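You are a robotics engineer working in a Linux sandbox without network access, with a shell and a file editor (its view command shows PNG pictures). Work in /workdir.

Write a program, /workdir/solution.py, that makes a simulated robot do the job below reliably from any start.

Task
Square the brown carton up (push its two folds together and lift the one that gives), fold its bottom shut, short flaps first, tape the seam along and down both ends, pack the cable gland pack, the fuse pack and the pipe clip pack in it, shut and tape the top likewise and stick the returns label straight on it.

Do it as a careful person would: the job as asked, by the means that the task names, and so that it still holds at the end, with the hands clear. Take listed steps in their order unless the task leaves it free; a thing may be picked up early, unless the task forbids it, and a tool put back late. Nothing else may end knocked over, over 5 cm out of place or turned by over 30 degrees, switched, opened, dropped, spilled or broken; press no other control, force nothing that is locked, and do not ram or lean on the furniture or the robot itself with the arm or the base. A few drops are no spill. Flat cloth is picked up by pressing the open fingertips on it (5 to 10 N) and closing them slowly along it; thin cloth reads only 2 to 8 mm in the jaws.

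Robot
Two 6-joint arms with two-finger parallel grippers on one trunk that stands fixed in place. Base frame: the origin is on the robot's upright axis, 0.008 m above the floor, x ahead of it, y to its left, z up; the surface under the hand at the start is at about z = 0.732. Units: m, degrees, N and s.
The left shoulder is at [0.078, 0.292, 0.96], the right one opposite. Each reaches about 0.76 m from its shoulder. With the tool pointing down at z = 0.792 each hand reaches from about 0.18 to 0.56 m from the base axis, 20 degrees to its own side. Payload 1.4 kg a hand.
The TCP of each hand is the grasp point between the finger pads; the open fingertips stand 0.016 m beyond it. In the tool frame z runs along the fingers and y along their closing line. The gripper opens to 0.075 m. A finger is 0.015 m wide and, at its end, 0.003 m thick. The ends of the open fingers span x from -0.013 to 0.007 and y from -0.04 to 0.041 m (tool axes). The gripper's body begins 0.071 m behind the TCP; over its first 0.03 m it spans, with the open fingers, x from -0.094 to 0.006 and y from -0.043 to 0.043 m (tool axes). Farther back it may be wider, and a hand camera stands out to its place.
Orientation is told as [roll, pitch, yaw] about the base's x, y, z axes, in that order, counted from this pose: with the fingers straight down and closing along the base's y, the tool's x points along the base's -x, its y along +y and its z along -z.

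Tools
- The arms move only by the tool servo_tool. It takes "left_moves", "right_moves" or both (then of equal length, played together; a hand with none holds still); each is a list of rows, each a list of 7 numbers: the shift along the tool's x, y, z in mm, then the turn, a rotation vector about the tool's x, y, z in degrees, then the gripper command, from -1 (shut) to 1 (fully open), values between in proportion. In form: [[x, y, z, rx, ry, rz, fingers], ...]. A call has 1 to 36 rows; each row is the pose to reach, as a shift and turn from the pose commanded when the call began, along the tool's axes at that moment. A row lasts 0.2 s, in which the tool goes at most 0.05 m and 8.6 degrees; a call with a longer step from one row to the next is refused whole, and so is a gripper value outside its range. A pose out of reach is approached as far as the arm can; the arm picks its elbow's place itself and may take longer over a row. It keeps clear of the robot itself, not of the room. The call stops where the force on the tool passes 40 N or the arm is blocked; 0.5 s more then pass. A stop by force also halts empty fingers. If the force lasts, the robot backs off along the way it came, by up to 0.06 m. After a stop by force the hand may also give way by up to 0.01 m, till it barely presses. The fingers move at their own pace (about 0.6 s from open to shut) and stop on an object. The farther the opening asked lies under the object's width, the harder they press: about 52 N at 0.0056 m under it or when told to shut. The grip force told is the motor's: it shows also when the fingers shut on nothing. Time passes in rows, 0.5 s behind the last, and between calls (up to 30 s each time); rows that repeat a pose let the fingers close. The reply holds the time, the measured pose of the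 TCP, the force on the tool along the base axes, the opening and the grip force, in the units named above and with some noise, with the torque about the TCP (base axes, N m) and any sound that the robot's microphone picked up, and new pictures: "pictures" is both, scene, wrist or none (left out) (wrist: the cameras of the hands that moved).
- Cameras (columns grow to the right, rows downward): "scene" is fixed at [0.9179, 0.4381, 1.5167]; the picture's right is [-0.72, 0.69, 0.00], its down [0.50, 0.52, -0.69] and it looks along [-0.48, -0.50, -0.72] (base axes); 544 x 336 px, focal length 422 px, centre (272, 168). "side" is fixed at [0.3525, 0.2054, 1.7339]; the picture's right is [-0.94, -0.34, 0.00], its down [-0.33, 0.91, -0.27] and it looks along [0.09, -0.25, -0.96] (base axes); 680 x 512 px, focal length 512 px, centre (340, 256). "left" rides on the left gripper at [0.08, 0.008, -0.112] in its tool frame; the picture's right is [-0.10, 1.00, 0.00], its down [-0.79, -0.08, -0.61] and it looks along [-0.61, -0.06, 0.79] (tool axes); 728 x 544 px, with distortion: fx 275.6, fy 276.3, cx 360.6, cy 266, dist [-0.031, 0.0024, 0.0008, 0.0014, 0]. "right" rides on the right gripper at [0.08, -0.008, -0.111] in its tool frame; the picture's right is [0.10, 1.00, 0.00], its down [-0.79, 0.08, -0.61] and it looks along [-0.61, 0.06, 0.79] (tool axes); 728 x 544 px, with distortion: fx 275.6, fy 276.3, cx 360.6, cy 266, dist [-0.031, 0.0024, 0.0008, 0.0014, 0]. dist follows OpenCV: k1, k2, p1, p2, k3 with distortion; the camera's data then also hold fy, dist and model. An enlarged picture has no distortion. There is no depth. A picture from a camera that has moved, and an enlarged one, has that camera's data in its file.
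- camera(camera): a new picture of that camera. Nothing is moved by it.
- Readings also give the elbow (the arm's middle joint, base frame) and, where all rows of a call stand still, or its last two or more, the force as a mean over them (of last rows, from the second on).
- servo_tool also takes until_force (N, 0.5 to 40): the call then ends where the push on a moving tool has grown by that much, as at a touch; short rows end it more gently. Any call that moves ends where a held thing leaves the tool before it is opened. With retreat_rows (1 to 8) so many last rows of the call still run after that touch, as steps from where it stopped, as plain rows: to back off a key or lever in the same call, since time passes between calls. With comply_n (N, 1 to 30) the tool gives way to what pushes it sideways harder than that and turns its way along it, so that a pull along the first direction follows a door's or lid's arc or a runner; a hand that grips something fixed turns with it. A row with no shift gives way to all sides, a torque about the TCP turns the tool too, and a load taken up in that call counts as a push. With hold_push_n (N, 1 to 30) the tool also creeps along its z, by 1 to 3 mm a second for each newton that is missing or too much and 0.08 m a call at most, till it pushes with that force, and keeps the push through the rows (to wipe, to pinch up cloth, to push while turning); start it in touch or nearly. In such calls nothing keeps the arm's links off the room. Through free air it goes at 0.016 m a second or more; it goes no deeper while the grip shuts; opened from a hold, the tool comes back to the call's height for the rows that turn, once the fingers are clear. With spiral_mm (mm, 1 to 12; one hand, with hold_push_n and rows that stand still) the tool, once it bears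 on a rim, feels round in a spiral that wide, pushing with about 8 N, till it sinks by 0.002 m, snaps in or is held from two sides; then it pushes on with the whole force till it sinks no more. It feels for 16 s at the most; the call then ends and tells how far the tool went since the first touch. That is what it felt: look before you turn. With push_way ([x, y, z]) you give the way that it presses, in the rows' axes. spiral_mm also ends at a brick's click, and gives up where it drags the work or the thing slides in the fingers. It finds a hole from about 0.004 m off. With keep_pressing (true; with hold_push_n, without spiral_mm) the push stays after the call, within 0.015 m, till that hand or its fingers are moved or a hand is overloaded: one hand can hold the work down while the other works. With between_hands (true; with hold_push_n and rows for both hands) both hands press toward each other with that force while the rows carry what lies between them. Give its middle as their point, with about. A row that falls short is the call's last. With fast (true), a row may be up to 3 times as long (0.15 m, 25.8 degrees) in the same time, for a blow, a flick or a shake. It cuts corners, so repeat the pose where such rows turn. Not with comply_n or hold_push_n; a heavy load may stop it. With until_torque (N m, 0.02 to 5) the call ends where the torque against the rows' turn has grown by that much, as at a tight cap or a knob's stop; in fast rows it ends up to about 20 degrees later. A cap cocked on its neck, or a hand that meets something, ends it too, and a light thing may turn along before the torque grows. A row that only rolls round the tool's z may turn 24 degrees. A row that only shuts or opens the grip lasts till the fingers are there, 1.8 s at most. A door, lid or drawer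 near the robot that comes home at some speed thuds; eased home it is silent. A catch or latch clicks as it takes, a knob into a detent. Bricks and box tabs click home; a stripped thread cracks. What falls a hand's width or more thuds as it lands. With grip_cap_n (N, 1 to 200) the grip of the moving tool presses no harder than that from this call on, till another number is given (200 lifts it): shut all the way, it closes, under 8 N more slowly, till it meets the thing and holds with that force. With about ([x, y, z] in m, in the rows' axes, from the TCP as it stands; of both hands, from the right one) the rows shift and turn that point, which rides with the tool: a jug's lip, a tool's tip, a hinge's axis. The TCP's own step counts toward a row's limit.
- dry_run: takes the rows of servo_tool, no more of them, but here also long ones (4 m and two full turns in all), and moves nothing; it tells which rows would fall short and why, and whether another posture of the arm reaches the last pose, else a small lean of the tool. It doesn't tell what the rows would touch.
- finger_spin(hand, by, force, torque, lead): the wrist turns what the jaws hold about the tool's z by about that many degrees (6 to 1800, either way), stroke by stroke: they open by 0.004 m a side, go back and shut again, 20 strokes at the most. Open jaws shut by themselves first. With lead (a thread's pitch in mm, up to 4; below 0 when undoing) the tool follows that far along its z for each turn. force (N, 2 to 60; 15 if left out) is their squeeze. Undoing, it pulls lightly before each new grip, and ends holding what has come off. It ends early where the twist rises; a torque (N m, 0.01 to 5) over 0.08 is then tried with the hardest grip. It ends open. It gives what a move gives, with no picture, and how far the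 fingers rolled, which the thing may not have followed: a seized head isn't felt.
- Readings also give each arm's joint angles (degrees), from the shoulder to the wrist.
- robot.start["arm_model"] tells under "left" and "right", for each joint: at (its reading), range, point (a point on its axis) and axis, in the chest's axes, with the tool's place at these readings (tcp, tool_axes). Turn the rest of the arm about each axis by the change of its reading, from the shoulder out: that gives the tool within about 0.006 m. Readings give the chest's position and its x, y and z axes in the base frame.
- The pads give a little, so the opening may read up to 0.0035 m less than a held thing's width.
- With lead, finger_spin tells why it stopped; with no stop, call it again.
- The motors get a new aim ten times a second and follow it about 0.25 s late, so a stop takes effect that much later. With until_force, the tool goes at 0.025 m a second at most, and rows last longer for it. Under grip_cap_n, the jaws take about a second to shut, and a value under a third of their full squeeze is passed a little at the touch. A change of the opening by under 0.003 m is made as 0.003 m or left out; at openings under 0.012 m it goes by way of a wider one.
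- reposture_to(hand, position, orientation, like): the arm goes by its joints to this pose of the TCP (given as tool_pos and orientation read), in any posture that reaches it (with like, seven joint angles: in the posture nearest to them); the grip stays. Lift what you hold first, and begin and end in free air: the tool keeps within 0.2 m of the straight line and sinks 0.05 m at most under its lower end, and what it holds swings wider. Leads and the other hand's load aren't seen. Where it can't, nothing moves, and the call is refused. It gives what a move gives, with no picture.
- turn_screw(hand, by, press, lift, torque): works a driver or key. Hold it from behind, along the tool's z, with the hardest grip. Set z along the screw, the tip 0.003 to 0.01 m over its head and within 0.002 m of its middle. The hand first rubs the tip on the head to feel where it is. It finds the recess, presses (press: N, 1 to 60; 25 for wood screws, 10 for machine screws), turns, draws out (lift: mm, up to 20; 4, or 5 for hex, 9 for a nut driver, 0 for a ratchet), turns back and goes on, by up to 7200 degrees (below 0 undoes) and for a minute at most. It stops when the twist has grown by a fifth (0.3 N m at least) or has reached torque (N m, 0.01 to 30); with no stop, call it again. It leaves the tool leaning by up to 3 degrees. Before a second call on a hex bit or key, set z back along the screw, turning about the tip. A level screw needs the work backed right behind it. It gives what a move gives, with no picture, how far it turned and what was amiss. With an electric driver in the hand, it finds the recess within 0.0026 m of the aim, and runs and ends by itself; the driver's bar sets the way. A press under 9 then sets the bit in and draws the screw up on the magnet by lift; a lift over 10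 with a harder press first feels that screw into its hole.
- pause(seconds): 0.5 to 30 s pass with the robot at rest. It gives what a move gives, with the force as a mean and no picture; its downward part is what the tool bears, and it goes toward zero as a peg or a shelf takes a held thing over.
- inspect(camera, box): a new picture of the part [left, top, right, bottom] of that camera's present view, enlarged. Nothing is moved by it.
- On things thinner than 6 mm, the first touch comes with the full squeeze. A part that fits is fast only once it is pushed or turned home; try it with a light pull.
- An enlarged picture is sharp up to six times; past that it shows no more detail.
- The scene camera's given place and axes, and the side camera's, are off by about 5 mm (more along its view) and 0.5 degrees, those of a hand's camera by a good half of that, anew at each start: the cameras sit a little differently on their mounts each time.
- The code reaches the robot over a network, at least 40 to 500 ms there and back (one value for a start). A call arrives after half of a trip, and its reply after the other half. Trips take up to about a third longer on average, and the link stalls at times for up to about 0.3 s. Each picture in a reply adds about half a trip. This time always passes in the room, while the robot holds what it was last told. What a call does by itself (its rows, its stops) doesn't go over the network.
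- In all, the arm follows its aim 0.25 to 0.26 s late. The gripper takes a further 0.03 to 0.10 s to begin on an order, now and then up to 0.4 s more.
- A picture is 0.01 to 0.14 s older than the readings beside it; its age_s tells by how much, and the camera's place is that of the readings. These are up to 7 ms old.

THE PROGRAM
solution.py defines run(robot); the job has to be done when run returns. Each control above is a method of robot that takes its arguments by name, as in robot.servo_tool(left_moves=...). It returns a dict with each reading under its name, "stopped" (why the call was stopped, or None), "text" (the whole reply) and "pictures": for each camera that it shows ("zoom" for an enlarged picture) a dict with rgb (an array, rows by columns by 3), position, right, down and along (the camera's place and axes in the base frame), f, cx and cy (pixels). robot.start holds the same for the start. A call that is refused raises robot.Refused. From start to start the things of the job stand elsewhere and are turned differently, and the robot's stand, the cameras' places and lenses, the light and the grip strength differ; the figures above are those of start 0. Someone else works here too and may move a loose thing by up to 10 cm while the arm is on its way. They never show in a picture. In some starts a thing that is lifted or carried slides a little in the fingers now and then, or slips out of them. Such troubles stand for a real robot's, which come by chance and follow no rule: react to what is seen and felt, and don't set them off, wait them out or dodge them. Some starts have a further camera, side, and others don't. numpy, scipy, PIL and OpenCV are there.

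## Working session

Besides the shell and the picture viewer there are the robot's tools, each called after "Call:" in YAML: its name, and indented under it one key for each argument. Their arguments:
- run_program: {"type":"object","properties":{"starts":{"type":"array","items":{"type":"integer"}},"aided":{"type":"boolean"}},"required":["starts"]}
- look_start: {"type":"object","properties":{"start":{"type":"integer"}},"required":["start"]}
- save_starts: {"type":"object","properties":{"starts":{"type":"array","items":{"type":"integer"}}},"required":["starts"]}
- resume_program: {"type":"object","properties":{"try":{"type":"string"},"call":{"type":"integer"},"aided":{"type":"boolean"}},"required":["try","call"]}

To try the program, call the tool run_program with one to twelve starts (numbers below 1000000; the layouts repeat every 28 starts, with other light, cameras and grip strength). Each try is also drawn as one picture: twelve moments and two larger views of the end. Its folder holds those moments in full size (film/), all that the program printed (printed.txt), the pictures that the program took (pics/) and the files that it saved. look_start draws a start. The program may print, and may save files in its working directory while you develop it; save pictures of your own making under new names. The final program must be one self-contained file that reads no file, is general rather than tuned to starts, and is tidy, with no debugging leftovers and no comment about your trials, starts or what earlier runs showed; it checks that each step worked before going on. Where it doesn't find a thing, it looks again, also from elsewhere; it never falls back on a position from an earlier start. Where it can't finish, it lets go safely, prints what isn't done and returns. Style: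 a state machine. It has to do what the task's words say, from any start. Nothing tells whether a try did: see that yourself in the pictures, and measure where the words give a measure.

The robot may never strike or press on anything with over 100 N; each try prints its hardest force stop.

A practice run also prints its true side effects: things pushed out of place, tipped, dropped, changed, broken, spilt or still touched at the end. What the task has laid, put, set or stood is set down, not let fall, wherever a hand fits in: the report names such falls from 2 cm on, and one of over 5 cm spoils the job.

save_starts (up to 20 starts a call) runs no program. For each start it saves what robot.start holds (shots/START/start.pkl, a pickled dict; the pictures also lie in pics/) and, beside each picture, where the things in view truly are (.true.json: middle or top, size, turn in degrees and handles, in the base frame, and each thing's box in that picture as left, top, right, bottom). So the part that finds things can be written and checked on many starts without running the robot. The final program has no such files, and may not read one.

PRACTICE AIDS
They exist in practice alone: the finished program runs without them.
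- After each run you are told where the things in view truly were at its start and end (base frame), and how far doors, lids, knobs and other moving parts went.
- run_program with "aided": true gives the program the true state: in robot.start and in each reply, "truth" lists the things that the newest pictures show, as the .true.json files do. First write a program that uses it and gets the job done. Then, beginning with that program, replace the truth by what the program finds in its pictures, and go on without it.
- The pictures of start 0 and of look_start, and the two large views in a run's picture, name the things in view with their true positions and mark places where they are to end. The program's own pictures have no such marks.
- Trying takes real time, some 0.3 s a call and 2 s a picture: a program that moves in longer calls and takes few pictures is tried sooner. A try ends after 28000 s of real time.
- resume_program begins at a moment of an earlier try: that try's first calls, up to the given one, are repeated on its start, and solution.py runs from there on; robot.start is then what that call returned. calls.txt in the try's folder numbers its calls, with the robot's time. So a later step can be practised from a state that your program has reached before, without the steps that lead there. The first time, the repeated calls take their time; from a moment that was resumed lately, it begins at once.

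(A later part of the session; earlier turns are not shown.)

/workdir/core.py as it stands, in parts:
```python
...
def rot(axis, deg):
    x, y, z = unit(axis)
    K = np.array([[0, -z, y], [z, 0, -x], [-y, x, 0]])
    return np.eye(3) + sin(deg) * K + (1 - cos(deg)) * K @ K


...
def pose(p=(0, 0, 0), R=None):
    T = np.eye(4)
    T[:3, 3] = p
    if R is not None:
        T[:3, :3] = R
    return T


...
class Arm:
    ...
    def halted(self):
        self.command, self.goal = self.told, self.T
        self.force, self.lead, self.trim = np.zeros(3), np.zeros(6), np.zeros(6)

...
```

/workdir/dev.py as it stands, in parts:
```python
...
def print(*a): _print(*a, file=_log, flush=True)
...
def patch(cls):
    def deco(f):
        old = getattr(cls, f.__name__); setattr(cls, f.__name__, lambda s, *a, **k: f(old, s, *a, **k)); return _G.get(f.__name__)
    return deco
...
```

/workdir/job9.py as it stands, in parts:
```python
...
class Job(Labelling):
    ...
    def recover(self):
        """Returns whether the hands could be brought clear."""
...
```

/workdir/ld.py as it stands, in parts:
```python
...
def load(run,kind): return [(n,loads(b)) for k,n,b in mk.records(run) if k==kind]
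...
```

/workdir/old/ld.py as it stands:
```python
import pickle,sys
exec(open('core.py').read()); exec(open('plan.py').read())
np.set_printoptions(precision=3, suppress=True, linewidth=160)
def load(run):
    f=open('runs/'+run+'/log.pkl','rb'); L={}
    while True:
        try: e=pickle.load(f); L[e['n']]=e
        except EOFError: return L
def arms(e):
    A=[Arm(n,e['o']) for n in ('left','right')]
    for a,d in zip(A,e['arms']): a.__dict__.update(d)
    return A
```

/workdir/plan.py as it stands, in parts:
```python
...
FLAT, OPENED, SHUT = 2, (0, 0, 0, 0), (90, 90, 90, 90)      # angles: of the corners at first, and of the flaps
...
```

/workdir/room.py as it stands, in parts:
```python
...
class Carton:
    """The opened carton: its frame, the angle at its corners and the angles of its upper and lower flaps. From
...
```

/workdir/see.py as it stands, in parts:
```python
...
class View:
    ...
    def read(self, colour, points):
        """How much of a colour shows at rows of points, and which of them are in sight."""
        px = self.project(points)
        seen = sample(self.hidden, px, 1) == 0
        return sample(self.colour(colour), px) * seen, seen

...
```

View /workdir/v/m.png

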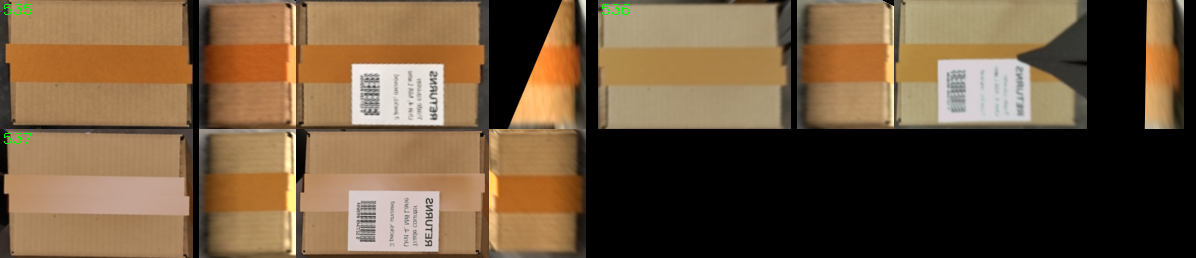

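```bash
cd /workdir && cat mk.py && cat dev.py && sed -n 195,290p step1.py
```

```text
"""mk.py [until=state,..] [try state[#k]] [as=state] [extra.py ..] | final"""
import sys,pickle,glob,re
def source():
    s=''.join(open(f).read() for f in ['core.py','plan.py','see.py','room.py']+sorted(glob.glob('step?.py'))+sorted(glob.glob('job?.py')))
    return s.replace('STEPS',re.findall(r'^class (\w+)',s.split('class Job(')[0],re.M)[-1])
def records(run):
    f=open('runs/'+run+'/log.pkl','rb')
    while True:
        try: yield pickle.load(f)
        except EOFError: return
if __name__=='__main__':
    A=sys.argv[1:]
    if A==['final']: open('solution.py','w').write(source().replace('self.enter(state)','state()').replace('    def enter(self, state):\n        return state()\n\n','')); sys.exit()
    kw=dict(a.split('=') for a in A if '=' in a); rest=[a for a in A if '=' not in a and not a.endswith('.py')]; res=None
    if rest:
        ns=[int(l.split()[1]) for l in open('runs/%s/log.txt'%rest[0]) if l.startswith('= ') and l.split()[2]==rest[1].split('#')[0]]
        n=ns[int((rest[1]+'#0').split('#')[1])]; res={'n':n,'state':[b for k,m,b in records(rest[0]) if k=='state' and m==n and rest[1].split('#')[0].encode() in b][0],'as':kw.get('as')}; print('resume',rest[0],n)
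        if 'at' in kw: res['n']=int(kw['at']); res['arms']=[b for k,m,b in records(rest[0]) if k=='move' and m<=res['n']][-1]
    open('solution.py','w').write(source()+'\nRESUME=%r\nUNTIL=%r\n'%(res,kw.get('until','').split(','))+''.join(open(f).read() for f in ['dev.py']+[a for a in A if a.endswith('.py')]))


# ================================================================ development harness (not part of the final program)
import pickle, io, time, traceback
np.set_printoptions(precision=3, suppress=True, linewidth=160)
_G = globals(); _print = print; _log = _pk = None
def print(*a): _print(*a, file=_log, flush=True)
def fmt(v, k=1): return ','.join(f'{x * k:.0f}' for x in v)
def leeway(sign, T):
    q, slack = ik(sign, T); return np.minimum(np.minimum(q - JOINT_LOW, JOINT_HIGH - q).min(-1), slack * 1000)
class D: n = 0; share = 0; truth = {}; fresh = {}; job = None; o = None; pics = 0; t0 = time.time(); views = []
class Counted:
    def __init__(s, r): s.r = r; s.start = r.start; s.Refused = r.Refused
    def __getattr__(s, name):
        def call(**kw):
            D.n += 1
            o = getattr(s.r, name)(**kw)
            if name in ('camera', 'inspect'): D.fresh = {t['name']: t for t in o.get('truth') or []}; D.truth.update(D.fresh); D.o = o
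            return o
        return call
class Pk(pickle.Pickler):
    def persistent_id(s, o):
        if isinstance(o, Counted): return 'robot'
        if isinstance(o, type) and _G.get(o.__name__) is o: return o.__name__
def dumps(o):
    f = io.BytesIO(); Pk(f).dump(o); return f.getvalue()
def loads(b, robot=None):
    u = pickle.Unpickler(io.BytesIO(b)); u.persistent_load = lambda n: robot if n == 'robot' else _G[n]; return u.load()
def _vget(v):
    d = dict(v.__dict__, colours={}); d['rgb'] = cv2.imencode('.jpg', (v.rgb / v.gains).clip(0, 255).round().astype('u1'), [1, 97, 7, 0x111111])[1]; d['hidden'] = cv2.imencode('.png', v.hidden)[1]; return d
def _vset(v, d):
    v.__dict__.update(d); v.rgb = cv2.imdecode(d['rgb'], 1).astype('f4') * v.gains; v.hidden = cv2.imdecode(d['hidden'], 0)
View.__getstate__, View.__setstate__ = _vget, _vset
def patch(cls):
    def deco(f):
        old = getattr(cls, f.__name__); setattr(cls, f.__name__, lambda s, *a, **k: f(old, s, *a, **k)); return _G.get(f.__name__)
    return deco
def record(kind, **k): pickle.dump((kind, D.n, dumps(dict(k, truth=D.truth, fresh=list(D.fresh)))), _pk); _pk.flush()
def carton_text():
    c = D.fresh.get('brown carton')
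    d = {''.join(w[0] for w in n.split()[2:]): t['now'] for n, t in D.fresh.items() if 'now' in t}
    w = d.get('lw', d.get('rw', 180 - d.get('bw', 999)))
    return 'wall %.0f ' % w + ' '.join(f'{k}={v:.0f}' for k, v in sorted(d.items()) if k[-1] == 'f' and abs(v) > 1.5) + (' @%s y%.0f t%.0f' % (fmt(np.add(c['centre'], D.fresh.get('brown carton back wall', c)['centre']), 500), c['yaw'], c['tilt']) if c else '')
def arm_text(a): return f"{a.name[0]} {fmt(app(a.T, a.contact), 1000)} e {fmt(a.error(), 1000)} F {fmt(a.push())} g {a.gap * 1000:.0f}"
def hooks():
    @patch(Body)
    def take(old, s, o):
        D.fresh = {t['name']: t for t in o.get('truth') or []}; D.truth.update(D.fresh); D.o = o
        if o.get('stopped'): print('!STOP', D.n, o['stopped'][:150])
        for k in o:
            if 'out of reach' in k: print('!SHORT', D.n, k[:5], str(o[k])[-90:])
        h = re.findall('heard: (.*)', o.get('text', ''))
        if h and h != ['rip']: print('!SOUND', D.n, h)
        return old(s, o)
    @patch(Body)
    def play(old, s, rows, options):
        for arm in rows[0]:
            T = np.array([r[arm][0] for r in rows]); T = T[leeway(arm.sign, T).argmin()]
            if leeway(arm.sign, T) < 0.01: print('!reach', D.n + 1, arm.name, ik(arm.sign, T)[0].round(0))
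        r = old(s, rows, options)
        who = [f for f in traceback.extract_stack() if f.name not in ('play', '<lambda>', 'move', 'go')][-1]
        print(' ', D.n, who.name, ' | '.join(arm_text(a) for a in rows[0]), '#', carton_text(), 'rip' * ('rip' in s.heard))
        record('move', arms=s.arms); return r
    @patch(Eyes)
    def view(old, s, camera, box=None):
        v = old(s, camera, box); v.n = D.n; record('view', view=v, camera=camera, arms=s.body.arms); return v
    @patch(Carton)
    def find(old, s, views, loose):
        r = old(s, views, loose); print('~', D.n, 'carton', r, len(views), 'tape %.2f' % s.agreement(views), fmt(s.B[:3, 3], 1000), 'y%.1f c%.0f' % (heading(s.B[:, 0]), s.corner), fmt(s.upper), '#', carton_text()); record('fit', views=[v.n for v in views], pieces=carton_pieces(s.B, s.upper, s.lower, s.corner)); return r
    @patch(Thing)
    def find(old, s, views, *a):
        r = old(s, views, *a)
        if s.T is not None: record('fit', views=[v.n for v in views], pieces=[app(s.T, p) for p in s.pieces])
        if len(views) < 9: t = D.truth.get(s.name.replace('tape', 'blue tape').replace('carton', 'brown carton')); print('~', D.n, s.name, r, len(views), 'share %.2f' % D.share, r and (fmt(s.T[:2, 3], 1000), round(heading(s.T[:, 0]))), t and (fmt(t['centre'], 1000), t['yaw']), *([fmt(s.T[2, :3], 100), t and t['tilt']] if s.fallen else []))
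        return r
    @patch(Thing)
    def find_hold(old, s, view, tool, held):
        r = old(s, view, tool, held); views = [view]; t = D.fresh.get(s.name.replace('tape', 'blue tape'))
        if r is not None: record('fit', views=[v.n for v in views], pieces=[app(tool @ inv(r), p) for p in s.pieces]); d = inv(held) @ r
        print('~', D.n, 'hold', r is not None and (fmt(d[:3, 3], 1000), fmt(rotvec(d[:3, :3])), fmt(app(tool @ inv(r), s.middle), 1000)), t and (fmt(t['centre'], 1000), t['tilt'])); return r
    def fit2(*a, fit=fit):
        r = fit(*a); D.share = r[1]; return r
    _G['fit'] = fit2
    @patch(Job)
    def enter(old, s, state):
        record('state', job=s, state=state.__name__); print('=', D.n, state.__name__, '%.0fs' % (time.time() - D.t0), carton_text())
        if state.__name__ in UNTIL and D.n > (RESUME or {'n': 0})['n']:
            UNTIL.remove(state.__name__)
            if state.__name__ not in UNTIL: return None
        try: return old(s, state)
        except Exception as e:
            print('!SETBACK' if isinstance(e, Setback) else '!CRASH', D.n, e if isinstance(e, Setback) else repr(e), [f.name + ':%d' % f.lineno for f in traceback.extract_tb(e.__traceback__) if f.name not in ('enter', '<lambda>')]); raise
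    @patch(Job)
    def come_away(old, s):
        try: return old(s)
        except Exception as e:
            print('!RECOVER' if isinstance(e, Setback) else '!CRASH', D.n, repr(e), [f.name + ':%d' % f.lineno for f in traceback.extract_tb(e.__traceback__) if f.name != '<lambda>']); raise
def upgrade(room):
    room.packs.sort(key=lambda p: -p.size[2])
    things = lambda r: [r.flat, r.gun, r.label, r.leaflet] + r.packs
    for old, new in zip(things(room), things(Room())): old.__dict__ = {**new.__dict__, **{k: v for k, v in old.__dict__.items() if k in ('T', 'held', 'holder', 'fallen', 'corner')}}; old.__class__ = new.__class__
    return room
def run(robot):
    global _log, _pk
    _log, _pk = open('log.txt', 'w'), open('log.pkl', 'wb'); hooks(); robot = Counted(robot)
    if RESUME:
        e = loads(RESUME['state'], robot); job, state, D.n, D.truth = e['job'], RESUME.get('as') or e['state'], RESUME['n'], e['truth']; upgrade(job.room); job.carton and job.carton.__dict__.setdefault('sprung', False); [a.__dict__.setdefault('adrift', False) for a in job.body.arms]
    else: job, state = Job(robot), 'survey'
    if RESUME and 'arms' in RESUME:
        for a, b in zip(job.body.arms, loads(RESUME['arms'], robot)['arms']): a.__dict__.update(b.__dict__)
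    job.__dict__.setdefault('torn', False); job.__dict__.setdefault('cramped', False); job.eyes.__dict__.setdefault('zoom_tones', job.eyes.tones); job.setbacks = Counter(); job.__dict__.setdefault('done', {'pack the ' + p.name for p in job.__dict__.get('packed', [])}); job.body.__dict__.setdefault('trail', [dict.fromkeys(job.body.arms)]); D.job = job; job.body.take(robot.start)
    try: job.run(getattr(job, state))
    except Setback: pass
    except Exception: print('!CRASH', traceback.format_exc())
    print('= end', D.n, '%.0fs' % (time.time() - D.t0), carton_text())
        lever, push = B[:3, :3] @ (half * (out + along * cross(up, out))), -B[:3, :3] @ out
        spin = cross(lever, push)[2] / (0.1 ** 2 + lever @ lever)
        motion = np.r_[(push - spin * cross(Z, lever))[:2], 0.3 * spin]
        length = min(0.05, wanted @ motion / (motion @ motion))
        if length > 0.005:
            R, off = gripping(push, 61)
            poses = at([B[:3, 3] + lever - 0.04 * Z + d * push for d in (-0.025, length)], R)
            with suppress(Setback):
                cost = 2 * off + 200 * np.linalg.norm(wanted - length * motion)
                found.append((Options(arm, poses, [around + carton.blocks(), around], 0, cost).best(), arm))
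    if not found:
        raise Setback('the carton is out of reach')
    return min(found, key=lambda way: way[0].cost)


def plan_topple(arms, room, thing, around):
    """A fingertip pushes over a thing that stands on edge: the gun onto its plate, a pack onto either face.
    One that is too low or too far for that is rolled over by its top. Returns the plan and the arm."""
    thick, found = thing.size[2], []
    middle = app(thing.T, [*thing.pieces[0].mean(0)[:2], thick / 2])
    top = middle + (middle[2] - room.z) * Z
    tall = top[2] - room.z > 2 * thick
    for side, arm, rolled in product([-1] if thing is room.gun else [-1, 1], arms, {True, not tall}):
        push = side * thing.T[:3, 2]
        landing = middle + 0.06 * push
        tight = np.exp((0.04 - min(room.inset(landing), *(o.distance(landing) for o in around[1:]))) / 0.02)
        if rolled:
            (R, off), stroke = gripping(unit(-Z - 0.3 * push), 50, True), [(0.004, 0.025), (0.004, -0.006), (0.055, -0.013), (0.055, 0.025)]
        else:
            (R, off), stroke = leaning(push, 112), [(-0.025 - thick / 2, -0.011), (0.008 + 0.4 * thick, -0.011)]
        poses = at([top + along * push + up * Z for along, up in stroke], R)
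        with suppress(Setback):
            found.append((Options(arm, poses, [around + [thing.block()]] + [around] * (len(stroke) - 1), 0, 2 * off + tight + 6 * rolled).best(), arm))
    if not found:
        raise Setback('the %s is out of reach' % thing.name)
    return min(found, key=lambda way: way[0].cost)


def in_reach(arm, thing, holds, around, worst=5):
    with suppress(Setback):
        return rate_holds(arm, thing.T @ holds.taken, around, thing.load.gap, holds.cost).min() < worst


def rate_holds(arm, poses, around, gap, cost):
    return Options(arm, np.stack([backed(poses), poses], 1), [around] * 2, gap, cost).rating


def plan_draw(arms, room, thing, points, around):
    """A straight path that brings a thing nearer to the first arm, and an arm that can lead it there by one of its points."""
    home = np.array([0.35, 0.3, room.z] if arms[0].sign > 0 else [0.42, -0.45, thing.T[2, 3]]) - thing.T[:3, 3]
    paths = np.array([[shifted(thing.T, t * rot(Z, turn) @ unit(home)) for t in np.linspace(0, length, 6)]
                      for turn in range(-80, 81, 10) for length in (0.06, 0.1, 0.14, 0.18)])
    ends = paths[:, -1, :3, 3]
    free = np.minimum(spacing(paths[:, 1:], rim(*thing.size[:2], 0) + thing.middle, around[1:]).min(1), room.inset(ends) - 0.05)
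    cost = np.linalg.norm(ends - thing.T[:3, 3] - home, axis=1) + 0.1 * np.exp(-free / 0.01)
    for path, arm in product(paths[cost.argsort()[:8]], arms):
        with suppress(Setback):
            plan_slide([arm], path, [points], around)
            return path, arm
    raise Setback('the %s is out of reach' % thing.name)
```

```bash
cd /workdir && cat job9.py && cat t538.py && tail -30 runs/194_start538/calls.txt && cat runs/194_start538/printed.txt
```

```text
# The states in their order. A setback sends the job back to the first one of its line.
STAGES = [('survey', 'measure'), ('arrange', 'square'), ('stand',), ('turn_gun',), ('fold_short_flaps',), ('fold_long_flaps',),
          ('take_gun', 'cover', 'start_tape', 'finish_tape'), ('park_gun',), ('turn_over',), ('turn',), ('take_pack', 'stow_pack'),
          ('return_gun',), ('take_label', 'lay_label', 'press_label', 'check_label')]
TASKS = ['square the carton', 'fold the bottom', 'tape the bottom', 'pack the cable gland pack', 'pack the fuse pack',
         'pack the pipe clip pack', 'fold the top', 'tape the top', 'put the tape gun back', 'stick the label on straight']
MOST_ENTRIES, MOST_SETBACKS = 24, 8


class Job(Labelling):
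    """The state machine. Each state is a method that returns the next one."""

    def run(self, state):
        entries, setbacks = Counter(), self.setbacks
        while state:
            name = state.__name__
            entries[name] += 1
            first = next(stage[0] for stage in STAGES if name in stage)
            if name == first:
                self.body.clear(*self.body.arms)
            try:
                if entries[name] > MOST_ENTRIES:
                    raise Setback('this step is not getting anywhere')
                state = self.enter(state)
            except Exception as setback:
                print('%s: %s' % (name, setback))
                setbacks[name] += 1
                self.cramped = isinstance(setback, Cramped)
                go_on = self.recover() and setbacks[name] < MOST_SETBACKS
                state = go_on and getattr(self, first)
        left = [task for task in TASKS if task not in self.done]
        print('Not done: %s.' % ', '.join(left) if left else 'The job is done.')

    def enter(self, state):
        return state()

    def recover(self):
        """Returns whether the hands could be brought clear."""
        for _ in range(3):
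            try:
                self.come_away()
                return True
            except Exception as setback:
                print('recover: %s' % setback)
        return False

    def come_away(self):
        """Both hands stop pressing, put back what they hold and go to rest. What they have lost is looked for."""
        body, room = self.body, self.room
        if self.work is None:
            return
        if self.carton:
            self.carton.sprung = True
        body.move(*(arm.goal for arm in body.arms))
        held = {getattr(self, thing.holder): thing for thing in [room.gun] + room.packs if thing.held is not None}
        for arm in [arm for arm in held if arm.gap < 0.01]:
            self.feel(arm, held.pop(arm))
        self.retrace()
        for arm, thing in held.items():
            self.put(arm, thing, thing.T)
        for thing in [room.gun] + room.packs:
            if thing.fallen and not (thing in room.packs and self.carton and self.inside(thing)):
                self.set_right(thing)
            thing.fallen = False

    def set_right(self, thing):
        """Finds a thing that has fallen and brings it to lie as it did. The gun may also have rolled out of reach."""
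        def plan():
            return plan_roll(self.right, self.room, self.work)

        def handy(up):
            with suppress(Setback):
                return in_reach(self.right, thing, moving_holds(up), self.room.around(thing), 4 + up) and (up > 0 or plan())

        for _ in range(9):
            self.seek(thing, self.obstacles())
            up = thing.T[2, 2].round()
            if not up:
                self.lay_flat(thing)
            elif thing is self.room.gun and not handy(up):
                self.draw([self.right], thing, [HUB.mean(0) * [1, 1, up > 0]], 10)
            elif up < 0:
                self.put(self.right, thing, self.fetch(self.right, thing, plan))
            else:
                return
        raise Setback('the %s cannot be set right' % thing.name)

    def lay_flat(self, thing):
        """Pushes over a thing that stands on edge. A gun that has no room to fall is taken as it stands, if the hand gets at it."""
        around, way = self.obstacles(thing), None
        if thing is self.room.gun and spacing(thing.T, ROLL - 0.09 * Z, around[1:]) < 0:
            with suppress(Setback):
                way = plan_park(self.right, self.room, self.work)
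        if way:
            self.turn_gun()
        else:
            plan, arm = plan_topple(self.body.arms, self.room, thing, around)
            self.prod(arm, plan)

    def retrace(self):
        """The hands go back the way they came since they were last in free air, and grasp nothing. From there the empty ones go to rest."""
        body, busy = self.body, list(self.body.arms)
        trail, body.trail = body.trail, []
        try:
            while busy and trail:
                for arm in [arm for arm in busy if trail[-1].get(arm, 0) is None or arm.clearance(arm.q, self.obstacles()) > 0.015]:
                    if arm.order:
                        arm.carry()
                    if not arm.weight:
                        self.rest(arm, self.obstacles(), gap=arm.order)
                        self.rest(arm, self.obstacles())
                    busy.remove(arm)
                ways = {arm.name: Way(way.T, gap=max(way.gap, arm.order)) for arm, way in trail.pop().items() if arm in busy}
                if ways:
                    body.move(**ways, speed=0.08)
        finally:
            body.trail = trail
            body.clear(*(arm for arm in body.arms if arm not in busy))


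def run(robot):
    job = Job(robot)
    job.run(job.survey)
exec(open('ld.py').read())
import json
def V(n):
    f='runs/194_start538/pics/%d_right.png'%n; d=json.load(open(f[:-4]+'.json')); d['rgb']=cv2.imread(f)[...,::-1]; v=View(d); v.balance()
    cv2.fillConvexPoly(v.hidden,np.int32([(365,225),(440,380),(520,400),(520,544),(210,544),(210,400),(300,340)]),1); return v
job=state('189_start510','park_gun')['job']; room=upgrade(job.room); gun=room.gun; gun.held=None; gun.fallen=True
for a in job.body.arms: a.carry()
import os
if not os.path.exists('v/g538.npy'):
    print(gun.find([V(n) for n in (405,407,409)],0.737)); np.save('v/g538.npy',gun.T)
gun.T=shifted(np.load('v/g538.npy'),(room.z-.737)*Z); print(gun.T, app(gun.T,ROLL.mean(0)), room.leaflet.T[:3,3])
around=job.obstacles(gun); print([round(float(o.distance(app(gun.T,ROLL.mean(0)+.054*Z)+.05*Z)),3) for o in around])
for d in (-.2,-.15,-.1,-.06,-.03,0,.02,.04,.06):
    T=gun.T; gun.T=shifted(T,d*X)
    try: p,a=plan_topple(job.body.arms,room,gun,around); print(d,a.name,round(p.cost,1),len(p.poses),p.poses[0,:3,2])
    except Setback as e: print(d,e)
    gun.T=T
343 453.2 s servo_tool
344 454.0 s servo_tool
345 455.4 s servo_tool
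346 455.4 s camera
347 457.1 s servo_tool
348 457.1 s camera
349 459.8 s servo_tool
350 459.8 s camera
351 462.6 s servo_tool
352 463.3 s servo_tool
353 464.1 s servo_tool
354 467.2 s servo_tool
355 467.9 s servo_tool
356 470.5 s servo_tool
357 470.5 s camera
358 472.2 s servo_tool
359 472.2 s camera
360 474.5 s servo_tool
361 474.5 s camera
362 477.3 s servo_tool
363 478.0 s servo_tool
364 478.8 s servo_tool
365 481.6 s servo_tool
366 482.3 s servo_tool
367 484.9 s servo_tool
368 485.0 s camera
369 486.6 s servo_tool
370 486.6 s camera
371 488.9 s servo_tool
372 488.9 s camera
park_gun: an arm has been stopped
recover: the tape gun is out of reach
recover: the tape gun is out of reach
recover: the tape gun is out of reach
Not done: pack the cable gland pack, pack the fuse pack, pack the pipe clip pack, fold the top, tape the top, put the tape gun back, stick the label on straight.
```

```bash
cd /workdir && cat > x538.py <<'EOF'

@patch(Job)
def run(old, job, state):
    room = job.room; gun = room.gun
    job.carton = Carton(pose((.470, -.069, .863), rot(Z, -39)), 92, SHUT, OPENED)
    for arm in job.body.arms: arm.halted(); arm.adrift = True
    job.home = gun.T
    gun.T = np.array(G538); gun.fallen = True
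    job.done |= {'square the carton', 'fold the bottom', 'tape the bottom'}
    print('recover', job.recover())
    return old(job, state)
EOF
python3 - <<'EOF'
import numpy as np
open('/workdir/x538.py','a').write('G538=%r\n'%np.load('/workdir/v/g538.npy').tolist())
EOF
grep -n "self.home\|self.work =\|def park_gun\|self.taped\|self.done" job*.py | head -50; grep -n "def park_gun" -A22 job*.py
```

```text
job0.py:16:        self.room, self.done, self.setbacks = Room(), set(), Counter()
job0.py:18:        self.carton = self.work = self.home = self.park = None
job1.py:11:        self.carton, self.work = None, plan_place(room)
job1.py:104:            self.done.add('square the carton')
job2.py:65:        self.done.add('fold the ' + self.carton.upper_end())
job3.py:10:        self.home = gun.T if self.home is None else self.home
job3.py:123:        self.done.add('tape the ' + self.carton.upper_end())
job3.py:126:    def park_gun(self):
job3.py:133:        self.put(self.right, gun, self.fetch(self.right, gun, lambda: plan_return(self.right, gun, self.home, self.obstacles(gun))))
job3.py:134:        distance, angle = apart(*(T @ pose(gun.middle) for T in (gun.T, self.home)))
job3.py:137:        self.done.add('put the tape gun back')
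job4.py:27:        pack = next((pack for pack in room.packs if 'pack the ' + pack.name not in self.done), None)
job4.py:80:            self.done.add('pack the ' + pack.name)
job4.py:81:        return 'pack the ' + pack.name in self.done
job5.py:76:            self.done.add('stick the label on straight')
job9.py:33:        left = [task for task in TASKS if task not in self.done]
job3.py:126:    def park_gun(self):
job3.py-127-        if self.room.gun.held is not None:
job3.py-128-            self.put(self.right, self.room.gun, self.park)
job3.py-129-        return self.return_gun if self.carton.upper_end() == 'top' else self.turn_over
job3.py-130-
job3.py-131-    def return_gun(self):
job3.py-132-        gun = self.room.gun
job3.py-133-        self.put(self.right, gun, self.fetch(self.right, gun, lambda: plan_return(self.right, gun, self.home, self.obstacles(gun))))
job3.py-134-        distance, angle = apart(*(T @ pose(gun.middle) for T in (gun.T, self.home)))
job3.py-135-        if distance > 0.04 or angle > 25:
job3.py-136-            return self.return_gun
job3.py-137-        self.done.add('put the tape gun back')
job3.py-138-        return self.take_label
```

```bash
cd /workdir && python3 mk.py 195_start538 square as=park_gun x538.py && python3 -c "import ast;ast.parse(open('solution.py').read())" && grep -n "class Carton" -A25 room.py see.py | head -60
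```

```text
resume 195_start538 82
room.py:248:class Carton:
room.py-249-    """The opened carton: its frame, the angle at its corners and the angles of its upper and lower flaps. From
room.py-250-    being lifted until it is seen again, there are other poses in which it may have come to rest. Likewise its
room.py-251-    flaps may have sprung up after a setback."""
room.py-252-
room.py-253-    def __init__(self, B, corner=90.0, upper=OPENED, lower=OPENED):
room.py-254-        self.B, self.corner, self.upper, self.lower = B, corner, upper, lower
room.py-255-        self.others, self.sprung = [], False
room.py-256-
room.py-257-    def pieces(self):
room.py-258-        return carton_pieces(self.B, self.upper, self.lower, self.corner)
room.py-259-
room.py-260-    def ends(self):
room.py-261-        """How far down and up it extends in its own frame."""
room.py-262-        return [sign * (0.0525 + 0.074 * max(0, cos(min(angles)))) for sign, angles in ((-1, self.lower), (1, self.upper))]
room.py-263-
room.py-264-    def with_flaps(self, angles):
room.py-265-        """The angles of the upper flaps, with some of them changed."""
room.py-266-        return [angles.get(side, angle) for side, angle in enumerate(self.upper)]
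room.py-267-
room.py-268-    def upper_end(self):
room.py-269-        return 'top' if self.lower == SHUT else 'bottom'
room.py-270-
room.py-271-    def squeeze(self):
room.py-272-        """The force with which it is held between two hands: less while it is an open tube."""
room.py-273-        return 10 if self.lower == SHUT else 7
```

Call:
resume_program:
  try: "194_start538"
  call: 372
  aided: true

```text
start 538: the program ran to its end; ended at 2042 s after 923 calls; force stops 0; side effects: none; picture: runs/196_start538/film.png
truly, at the start (base frame, m): brown carton middle [0.503, -0.051, 0.739], turned -94.0 degrees; cable gland pack middle [0.375, 0.173, 0.757], turned -36.0 degrees; brown carton inside top [0.458, -0.047, 0.815], turned -94.0 degrees; fuse pack middle [0.494, 0.211, 0.747], turned -42.0 degrees; pipe clip pack middle [0.522, 0.359, 0.756], turned -63.0 degrees; returns label middle [0.668, 0.221, 0.812], turned -63.0 degrees; brown carton front bottom flap middle [0.414, -0.044, 0.739], turned to 0.0 degrees (shut 90.0, open 0.0); brown carton left bottom flap middle [0.421, -0.009, 0.745], turned to 0.0 degrees (shut 90.0, open 0.0); brown carton back bottom flap middle [0.403, -0.193, 0.748], turned to 0.0 degrees (shut 90.0, open 0.0); brown carton right bottom flap middle [0.404, -0.229, 0.741], turned to -0.0 degrees (shut 90.0, open 0.0); brown carton left wall middle [0.506, -0.016, 0.745], turned to 2.0 degrees (shut 90.0, open 0.0); brown carton back wall middle [0.491, -0.2, 0.748], turned to 178.0 degrees (shut 90.0, open 0.0); brown carton right wall middle [0.488, -0.236, 0.741], turned to 2.0 degrees (shut 90.0, open 0.0); brown carton left top flap middle [0.59, -0.022, 0.745], turned to 0.0 degrees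 (shut 90.0, open 0.0); brown carton front top flap middle [0.591, -0.058, 0.739], turned to 0.0 degrees (shut 90.0, open 0.0); brown carton back top flap middle [0.58, -0.207, 0.748], turned to 0.0 degrees (shut 90.0, open 0.0)
truly, at the end (base frame, m): brown carton middle [0.524, -0.019, 0.789], turned -41.0 degrees; cable gland pack middle [0.535, -0.081, 0.764], turned -43.0 degrees; brown carton inside top [0.474, -0.077, 0.745], turned -41.0 degrees; fuse pack middle [0.511, -0.109, 0.793], turned -41.0 degrees; pipe clip pack middle [0.493, -0.136, 0.763], turned -36.0 degrees; returns label middle [0.668, 0.221, 0.812], turned -63.0 degrees; brown carton back top flap middle [0.447, -0.116, 0.863], turned to 52.9 degrees (shut 90.0, open 0.0); brown carton back wall middle [0.427, -0.139, 0.789], turned to 91.9 degrees (shut 90.0, open 0.0); brown carton right top flap middle [0.53, -0.128, 0.837], turned to 88.5 degrees (shut 90.0, open 0.0); brown carton left top flap middle [0.421, -0.03, 0.837], turned to 88.5 degrees (shut 90.0, open 0.0); brown carton front top flap middle [0.504, -0.042, 0.864], turned to 51.6 degrees (shut 90.0, open 0.0); brown carton back bottom flap middle [0.452, -0.11, 0.739], turned to 90.0 degrees (shut 90.0, open 0.0); brown carton right wall middle [0.56, -0.152, 0.789], turned to 88.1 degrees (shut 90.0, open 0.0); brown carton left wall middle [0.391, -0.006, 0.789], turned to 88.1 degrees (shut 90.0, open 0.0); brown carton left bottom flap middle [0.421, -0.03, 0.742], turned to 89.7 degrees (shut 90.0, open 0.0); brown carton front bottom flap middle [0.499, -0.048, 0.739], turned to 90.0 degrees (shut 90.0, open 0.0)
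truly, parts that move: brown carton front bottom flap turns from 90 (shut) to 0 (open) degrees: 0 at the start, 0 to 90.3 on the way, 90 at the end; brown carton left bottom flap turns from 90 (shut) to 0 (open) degrees: 0 at the start, 0 to 113 on the way, 89.7 at the end; brown carton back bottom flap turns from 90 (shut) to 0 (open) degrees: 0 at the start, -7.2 to 90.3 on the way, 90 at the end; brown carton right bottom flap turns from 90 (shut) to 0 (open) degrees: -0 at the start, -0 to 117.4 on the way, 89.7 at the end; brown carton left wall turns from 90 (shut) to 0 (open) degrees: 2 at the start, 2 to 135 on the way, 88.1 at the end; brown carton back wall turns from 90 (shut) to 0 (open) degrees: 178 at the start, 45 to 178 on the way, 91.9 at the end; brown carton right wall turns from 90 (shut) to 0 (open) degrees: 2 at the start, 2 to 135 on the way, 88.1 at the end; brown carton left top flap turns from 90 (shut) to 0 (open) degrees: 0 at the start, 0 to 115.3 on the way, 88.5 at the end
```

```bash
cd /workdir && cp old/final_193.py solution.py; ./sm 196; grep -n '^[=!]\|^recover\|^Not\|^The\|^[a-z_]*: ' runs/196_start538/log.txt | cut -c1-220
```

```text
538: !RECOVER 199 Setback(the tape gun cannot be set right) [come_away, come_away, set_right] | !RECOVER 315 Setback(the tape gun cannot be set right) [come_away, come_away, set_right] | !RECOVER 427 Setback(the tape gun cannot be set right) [come_away, come_away, set_right] | take_gun@653 !SETBACK 657 the right arm cannot reach [take_gun, turn_gun, fetch, plan_park, plan_carry, rate_holds, __init__] | END in take_gun@653 1005 1646s (7 events)
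116:!RECOVER 199 Setback('the tape gun cannot be set right') ['come_away:2968', 'come_away:2810', 'set_right:2833']
117:recover: the tape gun cannot be set right
234:!RECOVER 315 Setback('the tape gun cannot be set right') ['come_away:2968', 'come_away:2810', 'set_right:2833']
235:recover: the tape gun cannot be set right
348:!RECOVER 427 Setback('the tape gun cannot be set right') ['come_away:2968', 'come_away:2810', 'set_right:2833']
349:recover: the tape gun cannot be set right
350:recover False
351:= 427 park_gun 887s wall 88 bbf=90 fbf=90 ftf=2 lbf=90 rbf=90 @471,-70,863 y-39 t90
352:= 427 turn_over 887s wall 88 bbf=90 fbf=90 ftf=2 lbf=90 rbf=90 @471,-70,863 y-39 t90
353:= 427 turn 887s wall 88 bbf=90 fbf=90 ftf=2 lbf=90 rbf=90 @471,-70,863 y-39 t90
377:= 459 turn 930s wall 88 fbf=90 lbf=90 @526,-23,892 y-54 t180
378:= 459 stand 930s wall 88 fbf=90 lbf=90 @526,-23,892 y-54 t180
392:= 476 stand 955s wall 88 bbf=90 fbf=90 lbf=90 @477,-79,789 y-43 t90
393:= 476 take_pack 955s wall 88 bbf=90 fbf=90 lbf=90 @477,-79,789 y-43 t90
407:= 496 stow_pack 973s wall 88 bbf=90 rbf=90 @477,-79,789 y-43 t90
424:= 515 take_pack 1006s wall 88 bbf=90 fbf=90 rbf=90 @476,-80,789 y-43 t90
434:= 527 stow_pack 1017s wall 88 bbf=90 rbf=90 @476,-80,789 y-43 t90
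450:= 545 take_pack 1045s wall 88 bbf=90 fbf=90 rbf=90 @477,-80,789 y-43 t90
459:= 556 stow_pack 1054s wall 88 bbf=90 rbf=90 @477,-80,789 y-43 t90
476:= 575 take_pack 1084s wall 88 bbf=90 fbf=90 rbf=90 @477,-80,789 y-43 t90
477:= 575 fold_short_flaps 1084s wall 88 bbf=90 fbf=90 rbf=90 @477,-80,789 y-43 t90
500:= 603 fold_long_flaps 1127s wall 88 bbf=90 lbf=90 ltf=69 rbf=90 rtf=68 @475,-79,789 y-43 t90
540:= 653 take_gun 1209s wall 88 bbf=90 btf=53 fbf=90 ftf=52 lbf=90 ltf=88 rtf=88 @476,-79,789 y-41 t90
542:!SETBACK 657 the right arm cannot reach ['take_gun:2474', 'turn_gun:2459', 'fetch:1999', 'plan_park:1699', 'plan_carry:1321', 'rate_holds:1529', '__init__:526']
543:take_gun: the right arm cannot reach
660:!RECOVER 773 Setback('the tape gun cannot be set right') ['come_away:2968', 'come_away:2810', 'set_right:2833']
661:recover: the tape gun cannot be set right
777:!RECOVER 888 Setback('the tape gun cannot be set right') ['come_away:2968', 'come_away:2810', 'set_right:2833']
778:recover: the tape gun cannot be set right
891:!RECOVER 1005 Setback('the tape gun cannot be set right') ['come_away:2968', 'come_away:2810', 'set_right:2833']
892:recover: the tape gun cannot be set right
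893:Not done: tape the top, put the tape gun back, stick the label on straight.
894:= end 1005 1646s wall 88 bbf=90 btf=53 ftf=52 lbf=90 ltf=88 rbf=90 rtf=88 @476,-79,789 y-41 t90
```

View /workdir/runs/196_start538/film.png

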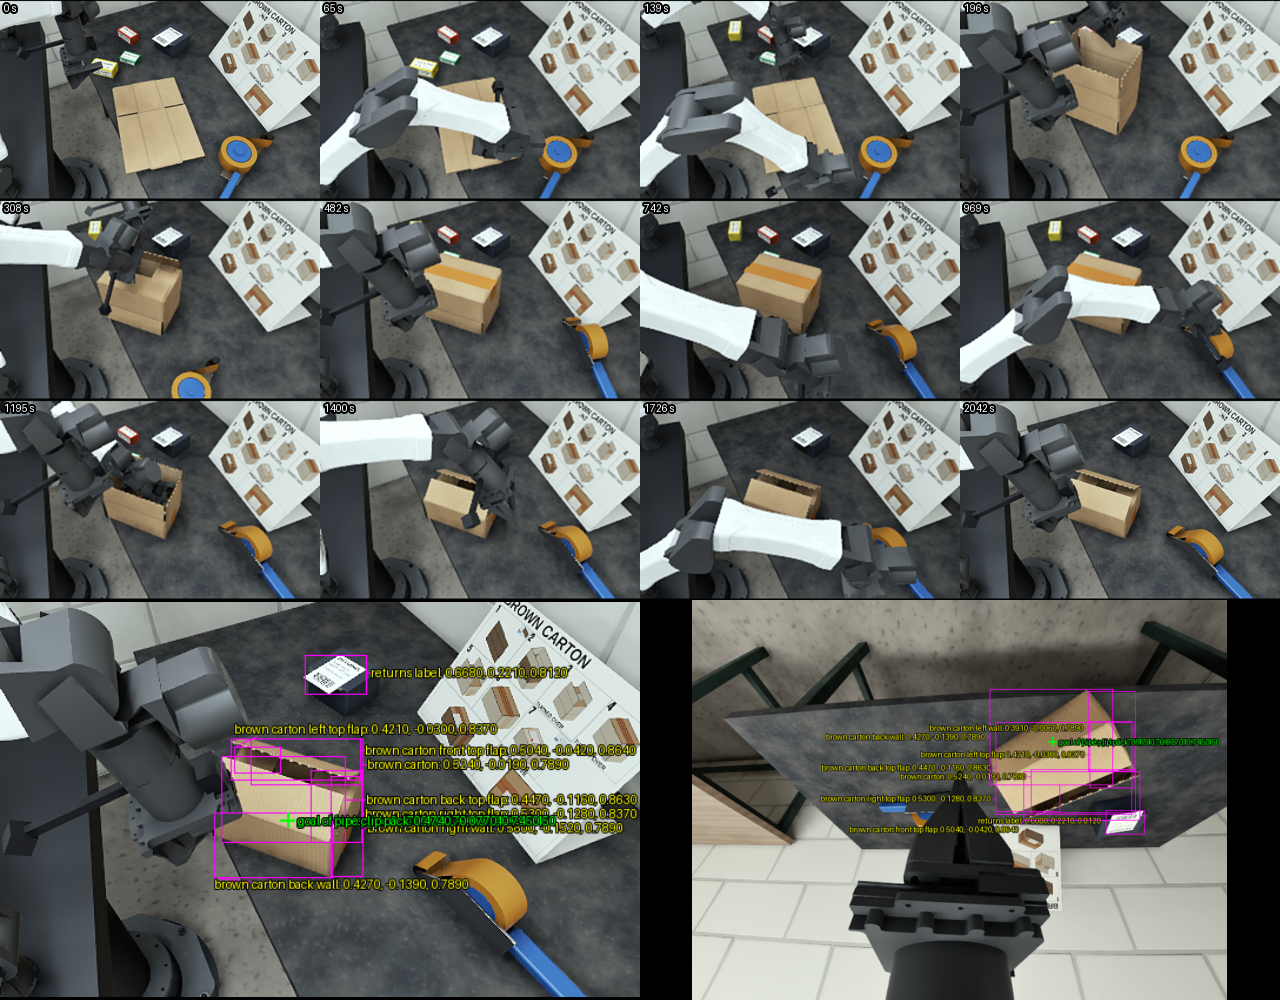

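```bash
cd /workdir && sed -n 1,75p runs/196_start538/log.txt | sed 's/ # .*//' | cut -c1-170; grep "tape gun True" runs/196_start538/log.txt | cut -c1-120 | awk 'NR%4==0'; grep -n "def prod" -A14 job*.py; grep -n "def draw" -A25 job*.py
```

```text
  83 come_away l 302,301,1022 e 0,0,0 F 0,0,-0 g 75 | r 419,-515,981 e -0,0,-0 F 0,-0,-0 g 0
  85 travel l 310,300,1021 e 2,-0,-1 F 0,-0,1 g 75
  86 travel l 310,300,1021 e 2,-0,-1 F 0,-0,1 g 0
  88 travel r 302,-301,1020 e -6,-1,-2 F -0,0,1 g 0
  89 travel r 302,-300,1020 e -6,-0,-2 F -0,-0,1 g 0
  90 travel r 586,-368,1022 e 2,-1,1 F -0,0,1 g 0
~ 91 tape gun False 1 share 0.00 False ('800,-390,783', 83.0) 12,99,0 90
  92 travel r 701,-393,898 e 3,2,-0 F 1,-1,-1 g 0
~ 93 tape gun False 2 share 0.00 False ('800,-390,783', 83.0) 12,99,0 90
  94 travel r 477,-485,918 e 0,1,-0 F -1,0,1 g 0
~ 95 tape gun True 3 share 0.00 ('773,-353', 84) ('800,-390,783', 83.0) 12,99,0 90
  96 travel l 297,387,1021 e 4,2,-0 F 0,-0,0 g 0
  97 travel r 796,-358,887 e -2,0,2 F 1,-0,-0 g 0
  98 settle r 797,-356,885 e -0,2,0 F 2,-1,-1 g 0
  99 prod r 797,-357,886 e -1,1,1 F 3,-1,-1 g 0
  100 travel r 304,-300,1022 e -3,0,-0 F -0,0,-0 g 0
  101 travel r 583,-369,1024 e 1,-1,3 F 0,0,1 g 0
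~ 102 tape gun False 1 share 0.00 False ('794,-389,783', 86.0) 12,99,0 90
  103 travel r 695,-393,903 e -1,1,4 F 3,-1,-2 g 0
~ 104 tape gun False 2 share 0.00 False ('794,-389,783', 86.0) 12,99,0 90
  105 travel r 421,-515,983 e 0,-1,0 F 0,0,0 g 0
~ 106 tape gun True 3 share 0.00 ('765,-354', 85) ('794,-389,783', 86.0) 12,99,0 90
  107 travel l 297,387,1021 e 4,2,-0 F 0,-0,0 g 0
  108 travel r 790,-358,888 e 0,0,2 F 2,-0,-1 g 0
  109 settle r 790,-356,887 e -0,2,1 F 2,-0,-2 g 0
  110 settle r 790,-358,886 e 0,0,1 F 4,-1,-2 g 0
  111 prod r 789,-358,885 e -1,0,0 F 2,-0,-1 g 0
  112 travel r 306,-301,1024 e -2,-1,2 F 0,1,-2 g 0
  113 travel r 578,-368,1023 e 3,-1,2 F 0,0,0 g 0
~ 114 tape gun False 1 share 0.00 False ('789,-388,783', 87.0) 12,99,0 90
  115 travel r 688,-395,898 e -2,-0,-0 F 1,-0,-1 g 0
~ 116 tape gun False 2 share 0.00 False ('789,-388,783', 87.0) 12,99,0 90
  117 travel r 474,-485,918 e -2,2,-0 F -0,0,0 g 0
~ 118 tape gun True 3 share 0.00 ('760,-354', 88) ('789,-388,783', 87.0) 12,99,0 90
  119 travel l 297,387,1021 e 4,2,-0 F 0,-0,0 g 0
  120 travel r 785,-357,889 e 1,0,4 F 3,-0,-1 g 0
  121 settle r 786,-355,888 e 1,2,3 F 3,-0,-2 g 0
  122 settle r 784,-356,884 e -1,1,-1 F 0,-0,-1 g 0
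  123 prod r 782,-356,887 e -2,1,2 F 2,-0,-1 g 0
  124 travel r 306,-300,1021 e -1,-0,-1 F -0,-0,1 g 0
  125 travel r 573,-367,1024 e 2,-1,3 F -0,0,1 g 0
~ 126 tape gun False 1 share 0.00 False ('780,-387,783', 91.0) 12,99,0 90
  127 travel r 688,-392,899 e 2,1,1 F 1,-0,-1 g 0
~ 128 tape gun False 2 share 0.00 False ('780,-387,783', 91.0) 12,99,0 90
  129 travel r 477,-486,917 e 0,0,-1 F -0,0,1 g 0
~ 130 tape gun True 3 share 0.00 ('749,-354', 91) ('780,-387,783', 91.0) 12,99,0 90
  131 travel l 297,387,1021 e 4,2,-0 F 0,-0,0 g 0
  132 travel r 777,-358,889 e 2,-2,4 F 3,0,-1 g 0
  133 settle r 775,-358,886 e 1,-2,1 F 1,0,-0 g 0
  134 settle r 772,-356,878 e -2,0,-7 F -1,0,1 g 0
  135 settle r 772,-355,878 e -2,1,-7 F -5,1,3 g 0
  136 prod r 772,-356,887 e -2,0,2 F 2,-0,-2 g 0
  137 travel r 304,-302,1023 e -3,-2,1 F 0,0,-1 g 0
  138 travel r 565,-366,1023 e 2,-1,2 F 0,0,1 g 0
~ 139 tape gun False 1 share 0.00 False ('777,-386,783', 92.0) 12,99,0 90
  140 travel r 678,-388,900 e 1,4,2 F 3,-1,-2 g 0
~ 141 tape gun False 2 share 0.00 False ('777,-386,783', 92.0) 12,99,0 90
  142 travel r 418,-513,982 e -2,1,-1 F -0,0,1 g 0
~ 143 tape gun True 3 share 0.00 ('745,-354', 91) ('777,-386,783', 92.0) 12,99,0 90
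  144 travel l 297,387,1021 e 4,2,-1 F 0,-0,0 g 0
  145 travel r 771,-360,887 e 1,-4,2 F 2,0,-1 g 0
  146 settle r 772,-355,887 e 2,1,2 F 3,0,-2 g 0
  147 settle r 770,-355,884 e -0,1,-1 F -1,0,1 g 0
  148 prod r 770,-356,886 e -0,0,1 F 1,-0,-1 g 0
  149 travel r 305,-302,1022 e -2,-2,0 F -0,0,-0 g 0
  150 travel r 561,-366,1021 e 1,-1,-0 F -1,1,1 g 0
~ 151 tape gun False 1 share 0.00 False ('775,-386,783', 92.0) 12,99,0 90
  152 travel r 672,-389,900 e -2,3,2 F 2,-1,-2 g 0
~ 153 tape gun False 2 share 0.00 False ('775,-386,783', 92.0) 12,99,0 90
  154 travel r 420,-512,983 e -1,3,1 F -0,-0,0 g 0
~ 155 tape gun True 3 share 0.00 ('742,-354', 93) ('775,-386,783', 92.0) 12,99,0 90
  156 travel l 297,387,1021 e 4,2,-1 F 0,-0,0 g 0
  157 travel r 770,-356,888 e 2,-1,3 F 3,0,-1 g 0
  158 settle r 768,-354,886 e 1,1,1 F 1,0,-0 g 0
  159 prod r 766,-356,886 e -1,-1,1 F 1,0,-1 g 0
~ 130 tape gun True 3 share 0.00 ('749,-354', 91) ('780,-387,783', 91.0) 12,99,0 90
~ 179 tape gun True 3 share 0.00 ('739,-356', 93) ('772,-386,783', 93.0) 12,99,0 90
~ 236 tape gun True 3 share 0.00 ('730,-354', 97) ('766,-385,783', 96.0) 12,99,0 90
~ 286 tape gun True 3 share 0.00 ('724,-355', 98) ('759,-385,783', 98.0) 12,99,0 90
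~ 339 tape gun True 3 share 0.00 ('720,-356', 99) ('756,-385,783', 99.0) 12,99,0 90
~ 387 tape gun True 3 share 0.00 ('719,-355', 99) ('755,-384,783', 99.0) 12,99,0 90
~ 669 tape gun True 3 share 0.92 ('716,-355', 100) ('752,-384,783', 100.0) 12,99,0 90
~ 716 tape gun True 3 share 0.92 ('709,-357', 102) ('747,-384,783', 102.0) 12,99,0 90
~ 766 tape gun True 3 share 0.92 ('706,-357', 103) ('745,-383,783', 103.0) 12,99,0 90
~ 819 tape gun True 3 share 0.92 ('702,-357', 104) ('740,-383,783', 104.0) 12,99,0 90
~ 870 tape gun True 3 share 0.92 ('698,-360', 105) ('738,-383,783', 105.0) 12,99,0 90
~ 923 tape gun True 3 share 0.92 ('693,-359', 106) ('733,-383,783', 107.0) 12,99,0 90
~ 972 tape gun True 3 share 0.92 ('689,-358', 107) ('728,-384,783', 108.0) 12,99,0 90
job0.py:275:    def prod(self, arm, plan, moved=bool):
job0.py-276-        """A fingertip makes one stroke, unless its aim is found to have moved on the way there."""
job0.py-277-        self.rest(self.body.other(arm), self.obstacles(), -20)
job0.py-278-        self.body.travel(arm, plan.poses[0], self.obstacles(), 0)
job0.py-279-        if not moved():
job0.py-280-            self.body.settle(arm)
job0.py-281-            self.body.go(arm, [*plan.poses[1:], plan.poses[0]], speed=0.04)
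job0.py-282-            self.rest(arm, self.obstacles())
job0.py-283-
job0.py-284-    def ease(self, arm):
job0.py-285-        """An arm that has come down on something sooner than expected stops leaning on it. Returns whether it had."""
job0.py-286-        leans = arm.push()[2] < -7 and arm.error()[2] > 0.0015
job0.py-287-        if leans:
job0.py-288-            self.body.go(arm, shifted(arm.goal, arm.error()[2] * Z), speed=0.06)
job0.py-289-        return leans
job0.py:232:    def draw(self, arms, thing, points, force):
job0.py-233-        path, arm = plan_draw(arms, self.room, thing, points, self.obstacles(thing))
job0.py-234-        self.slide([arm], thing, path, [points], self.obstacles(thing), force)
job0.py-235-        self.rest(arm, self.obstacles())
job0.py-236-
job0.py-237-    def put_aside(self, pack, claimed):
job0.py-238-        """Moves a pack to within easy reach of the left hand and off the claimed points. One that lies too far for
job0.py-239-        that hand is first handed over by the right one, or drawn nearer."""
job0.py-240-        left, right = self.body.arms
job0.py-241-
job0.py-242-        def plan(arm, claim=()):
job0.py-243-            return plan_aside(arm, left, self.room, pack, self.work, list(claim), self.obstacles(pack))
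job0.py-244-
job0.py-245-        def can_carry(arm):
job0.py-246-            with suppress(Setback):
job0.py-247-                return in_reach(arm, pack, pack_holds(pack), self.obstacles(pack)) and plan(arm)
job0.py-248-
job0.py-249-        for _ in range(4):
job0.py-250-            if can_carry(left):
job0.py-251-                break
job0.py-252-            self.rest(left, self.obstacles())
job0.py-253-            if can_carry(right):
job0.py-254-                self.put(right, pack, self.fetch(right, pack, lambda: plan(right)))
job0.py-255-                self.rest(right, self.obstacles())
job0.py-256-            else:
job0.py-257-                self.draw([left, right], pack, pack.size * [(0, 0, 1), (0.3, 0, 1), (-0.3, 0, 1)], 6)
```

```bash
cd /workdir && grep -n "^def leaning" -A14 plan.py core.py && cp old/step1_193.py step1.py && for a in 112 125 135 145; do sed -i -E "s/leaning\(push, [0-9]+\), \[\(-0.025/leaning(push, $a), [(-0.025/" step1.py; echo $a; timeout 250 python3 t538.py | tail -7; done; cp old/step1_193.py step1.py
```

```text
plan.py:78:def leaning(toward, within):
plan.py-79-    """The attitudes whose fingers point within an angle of a direction, and a cost for how far they are off it."""
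plan.py-80-    along = ATTITUDES[:, :, 2] @ unit(toward)
plan.py-81-    return ATTITUDES[along > cos(within)], 1 - along[along > cos(within)]
plan.py-82-
plan.py-83-
plan.py-84-def gripping(toward, within, firmly=False):
plan.py-85-    """Those of them in which the fingertips grip a face in that direction. Their edge on the camera's side is slippery,
plan.py-86-    and the bevels on their backs do not grip firmly."""
plan.py-87-    R, off = leaning(toward, within)
plan.py-88-    x, y, z = (toward @ R).T
plan.py-89-    on_bevel = np.abs(heading((z, np.abs(y))) - 49) < 7
plan.py-90-    grips = (x < 0.55 * z) & (x > -0.8 * z) & ~(on_bevel & firmly)
plan.py-91-    return R[grips], off[grips]
plan.py-92-
112
-0.1 the tape gun is out of reach
-0.06 the tape gun is out of reach
-0.03 the tape gun is out of reach
0 the tape gun is out of reach
0.02 the tape gun is out of reach
0.04 the tape gun is out of reach
0.06 the tape gun is out of reach
125
-0.1 the tape gun is out of reach
-0.06 the tape gun is out of reach
-0.03 the tape gun is out of reach
0 the tape gun is out of reach
0.02 the tape gun is out of reach
0.04 the tape gun is out of reach
0.06 the tape gun is out of reach
135
-0.1 right 3.8 2 [ 0.69   0.332 -0.643]
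-0.06 right 7.9 2 [ 0.799  0.495 -0.342]
-0.03 the tape gun is out of reach
0 the tape gun is out of reach
0.02 the tape gun is out of reach
0.04 the tape gun is out of reach
0.06 the tape gun is out of reach
145
-0.1 right 3.8 2 [ 0.69   0.332 -0.643]
-0.06 right 5.4 2 [ 0.848  0.174 -0.5  ]
-0.03 the tape gun is out of reach
0 the tape gun is out of reach
0.02 the tape gun is out of reach
0.04 the tape gun is out of reach
0.06 the tape gun is out of reach
```

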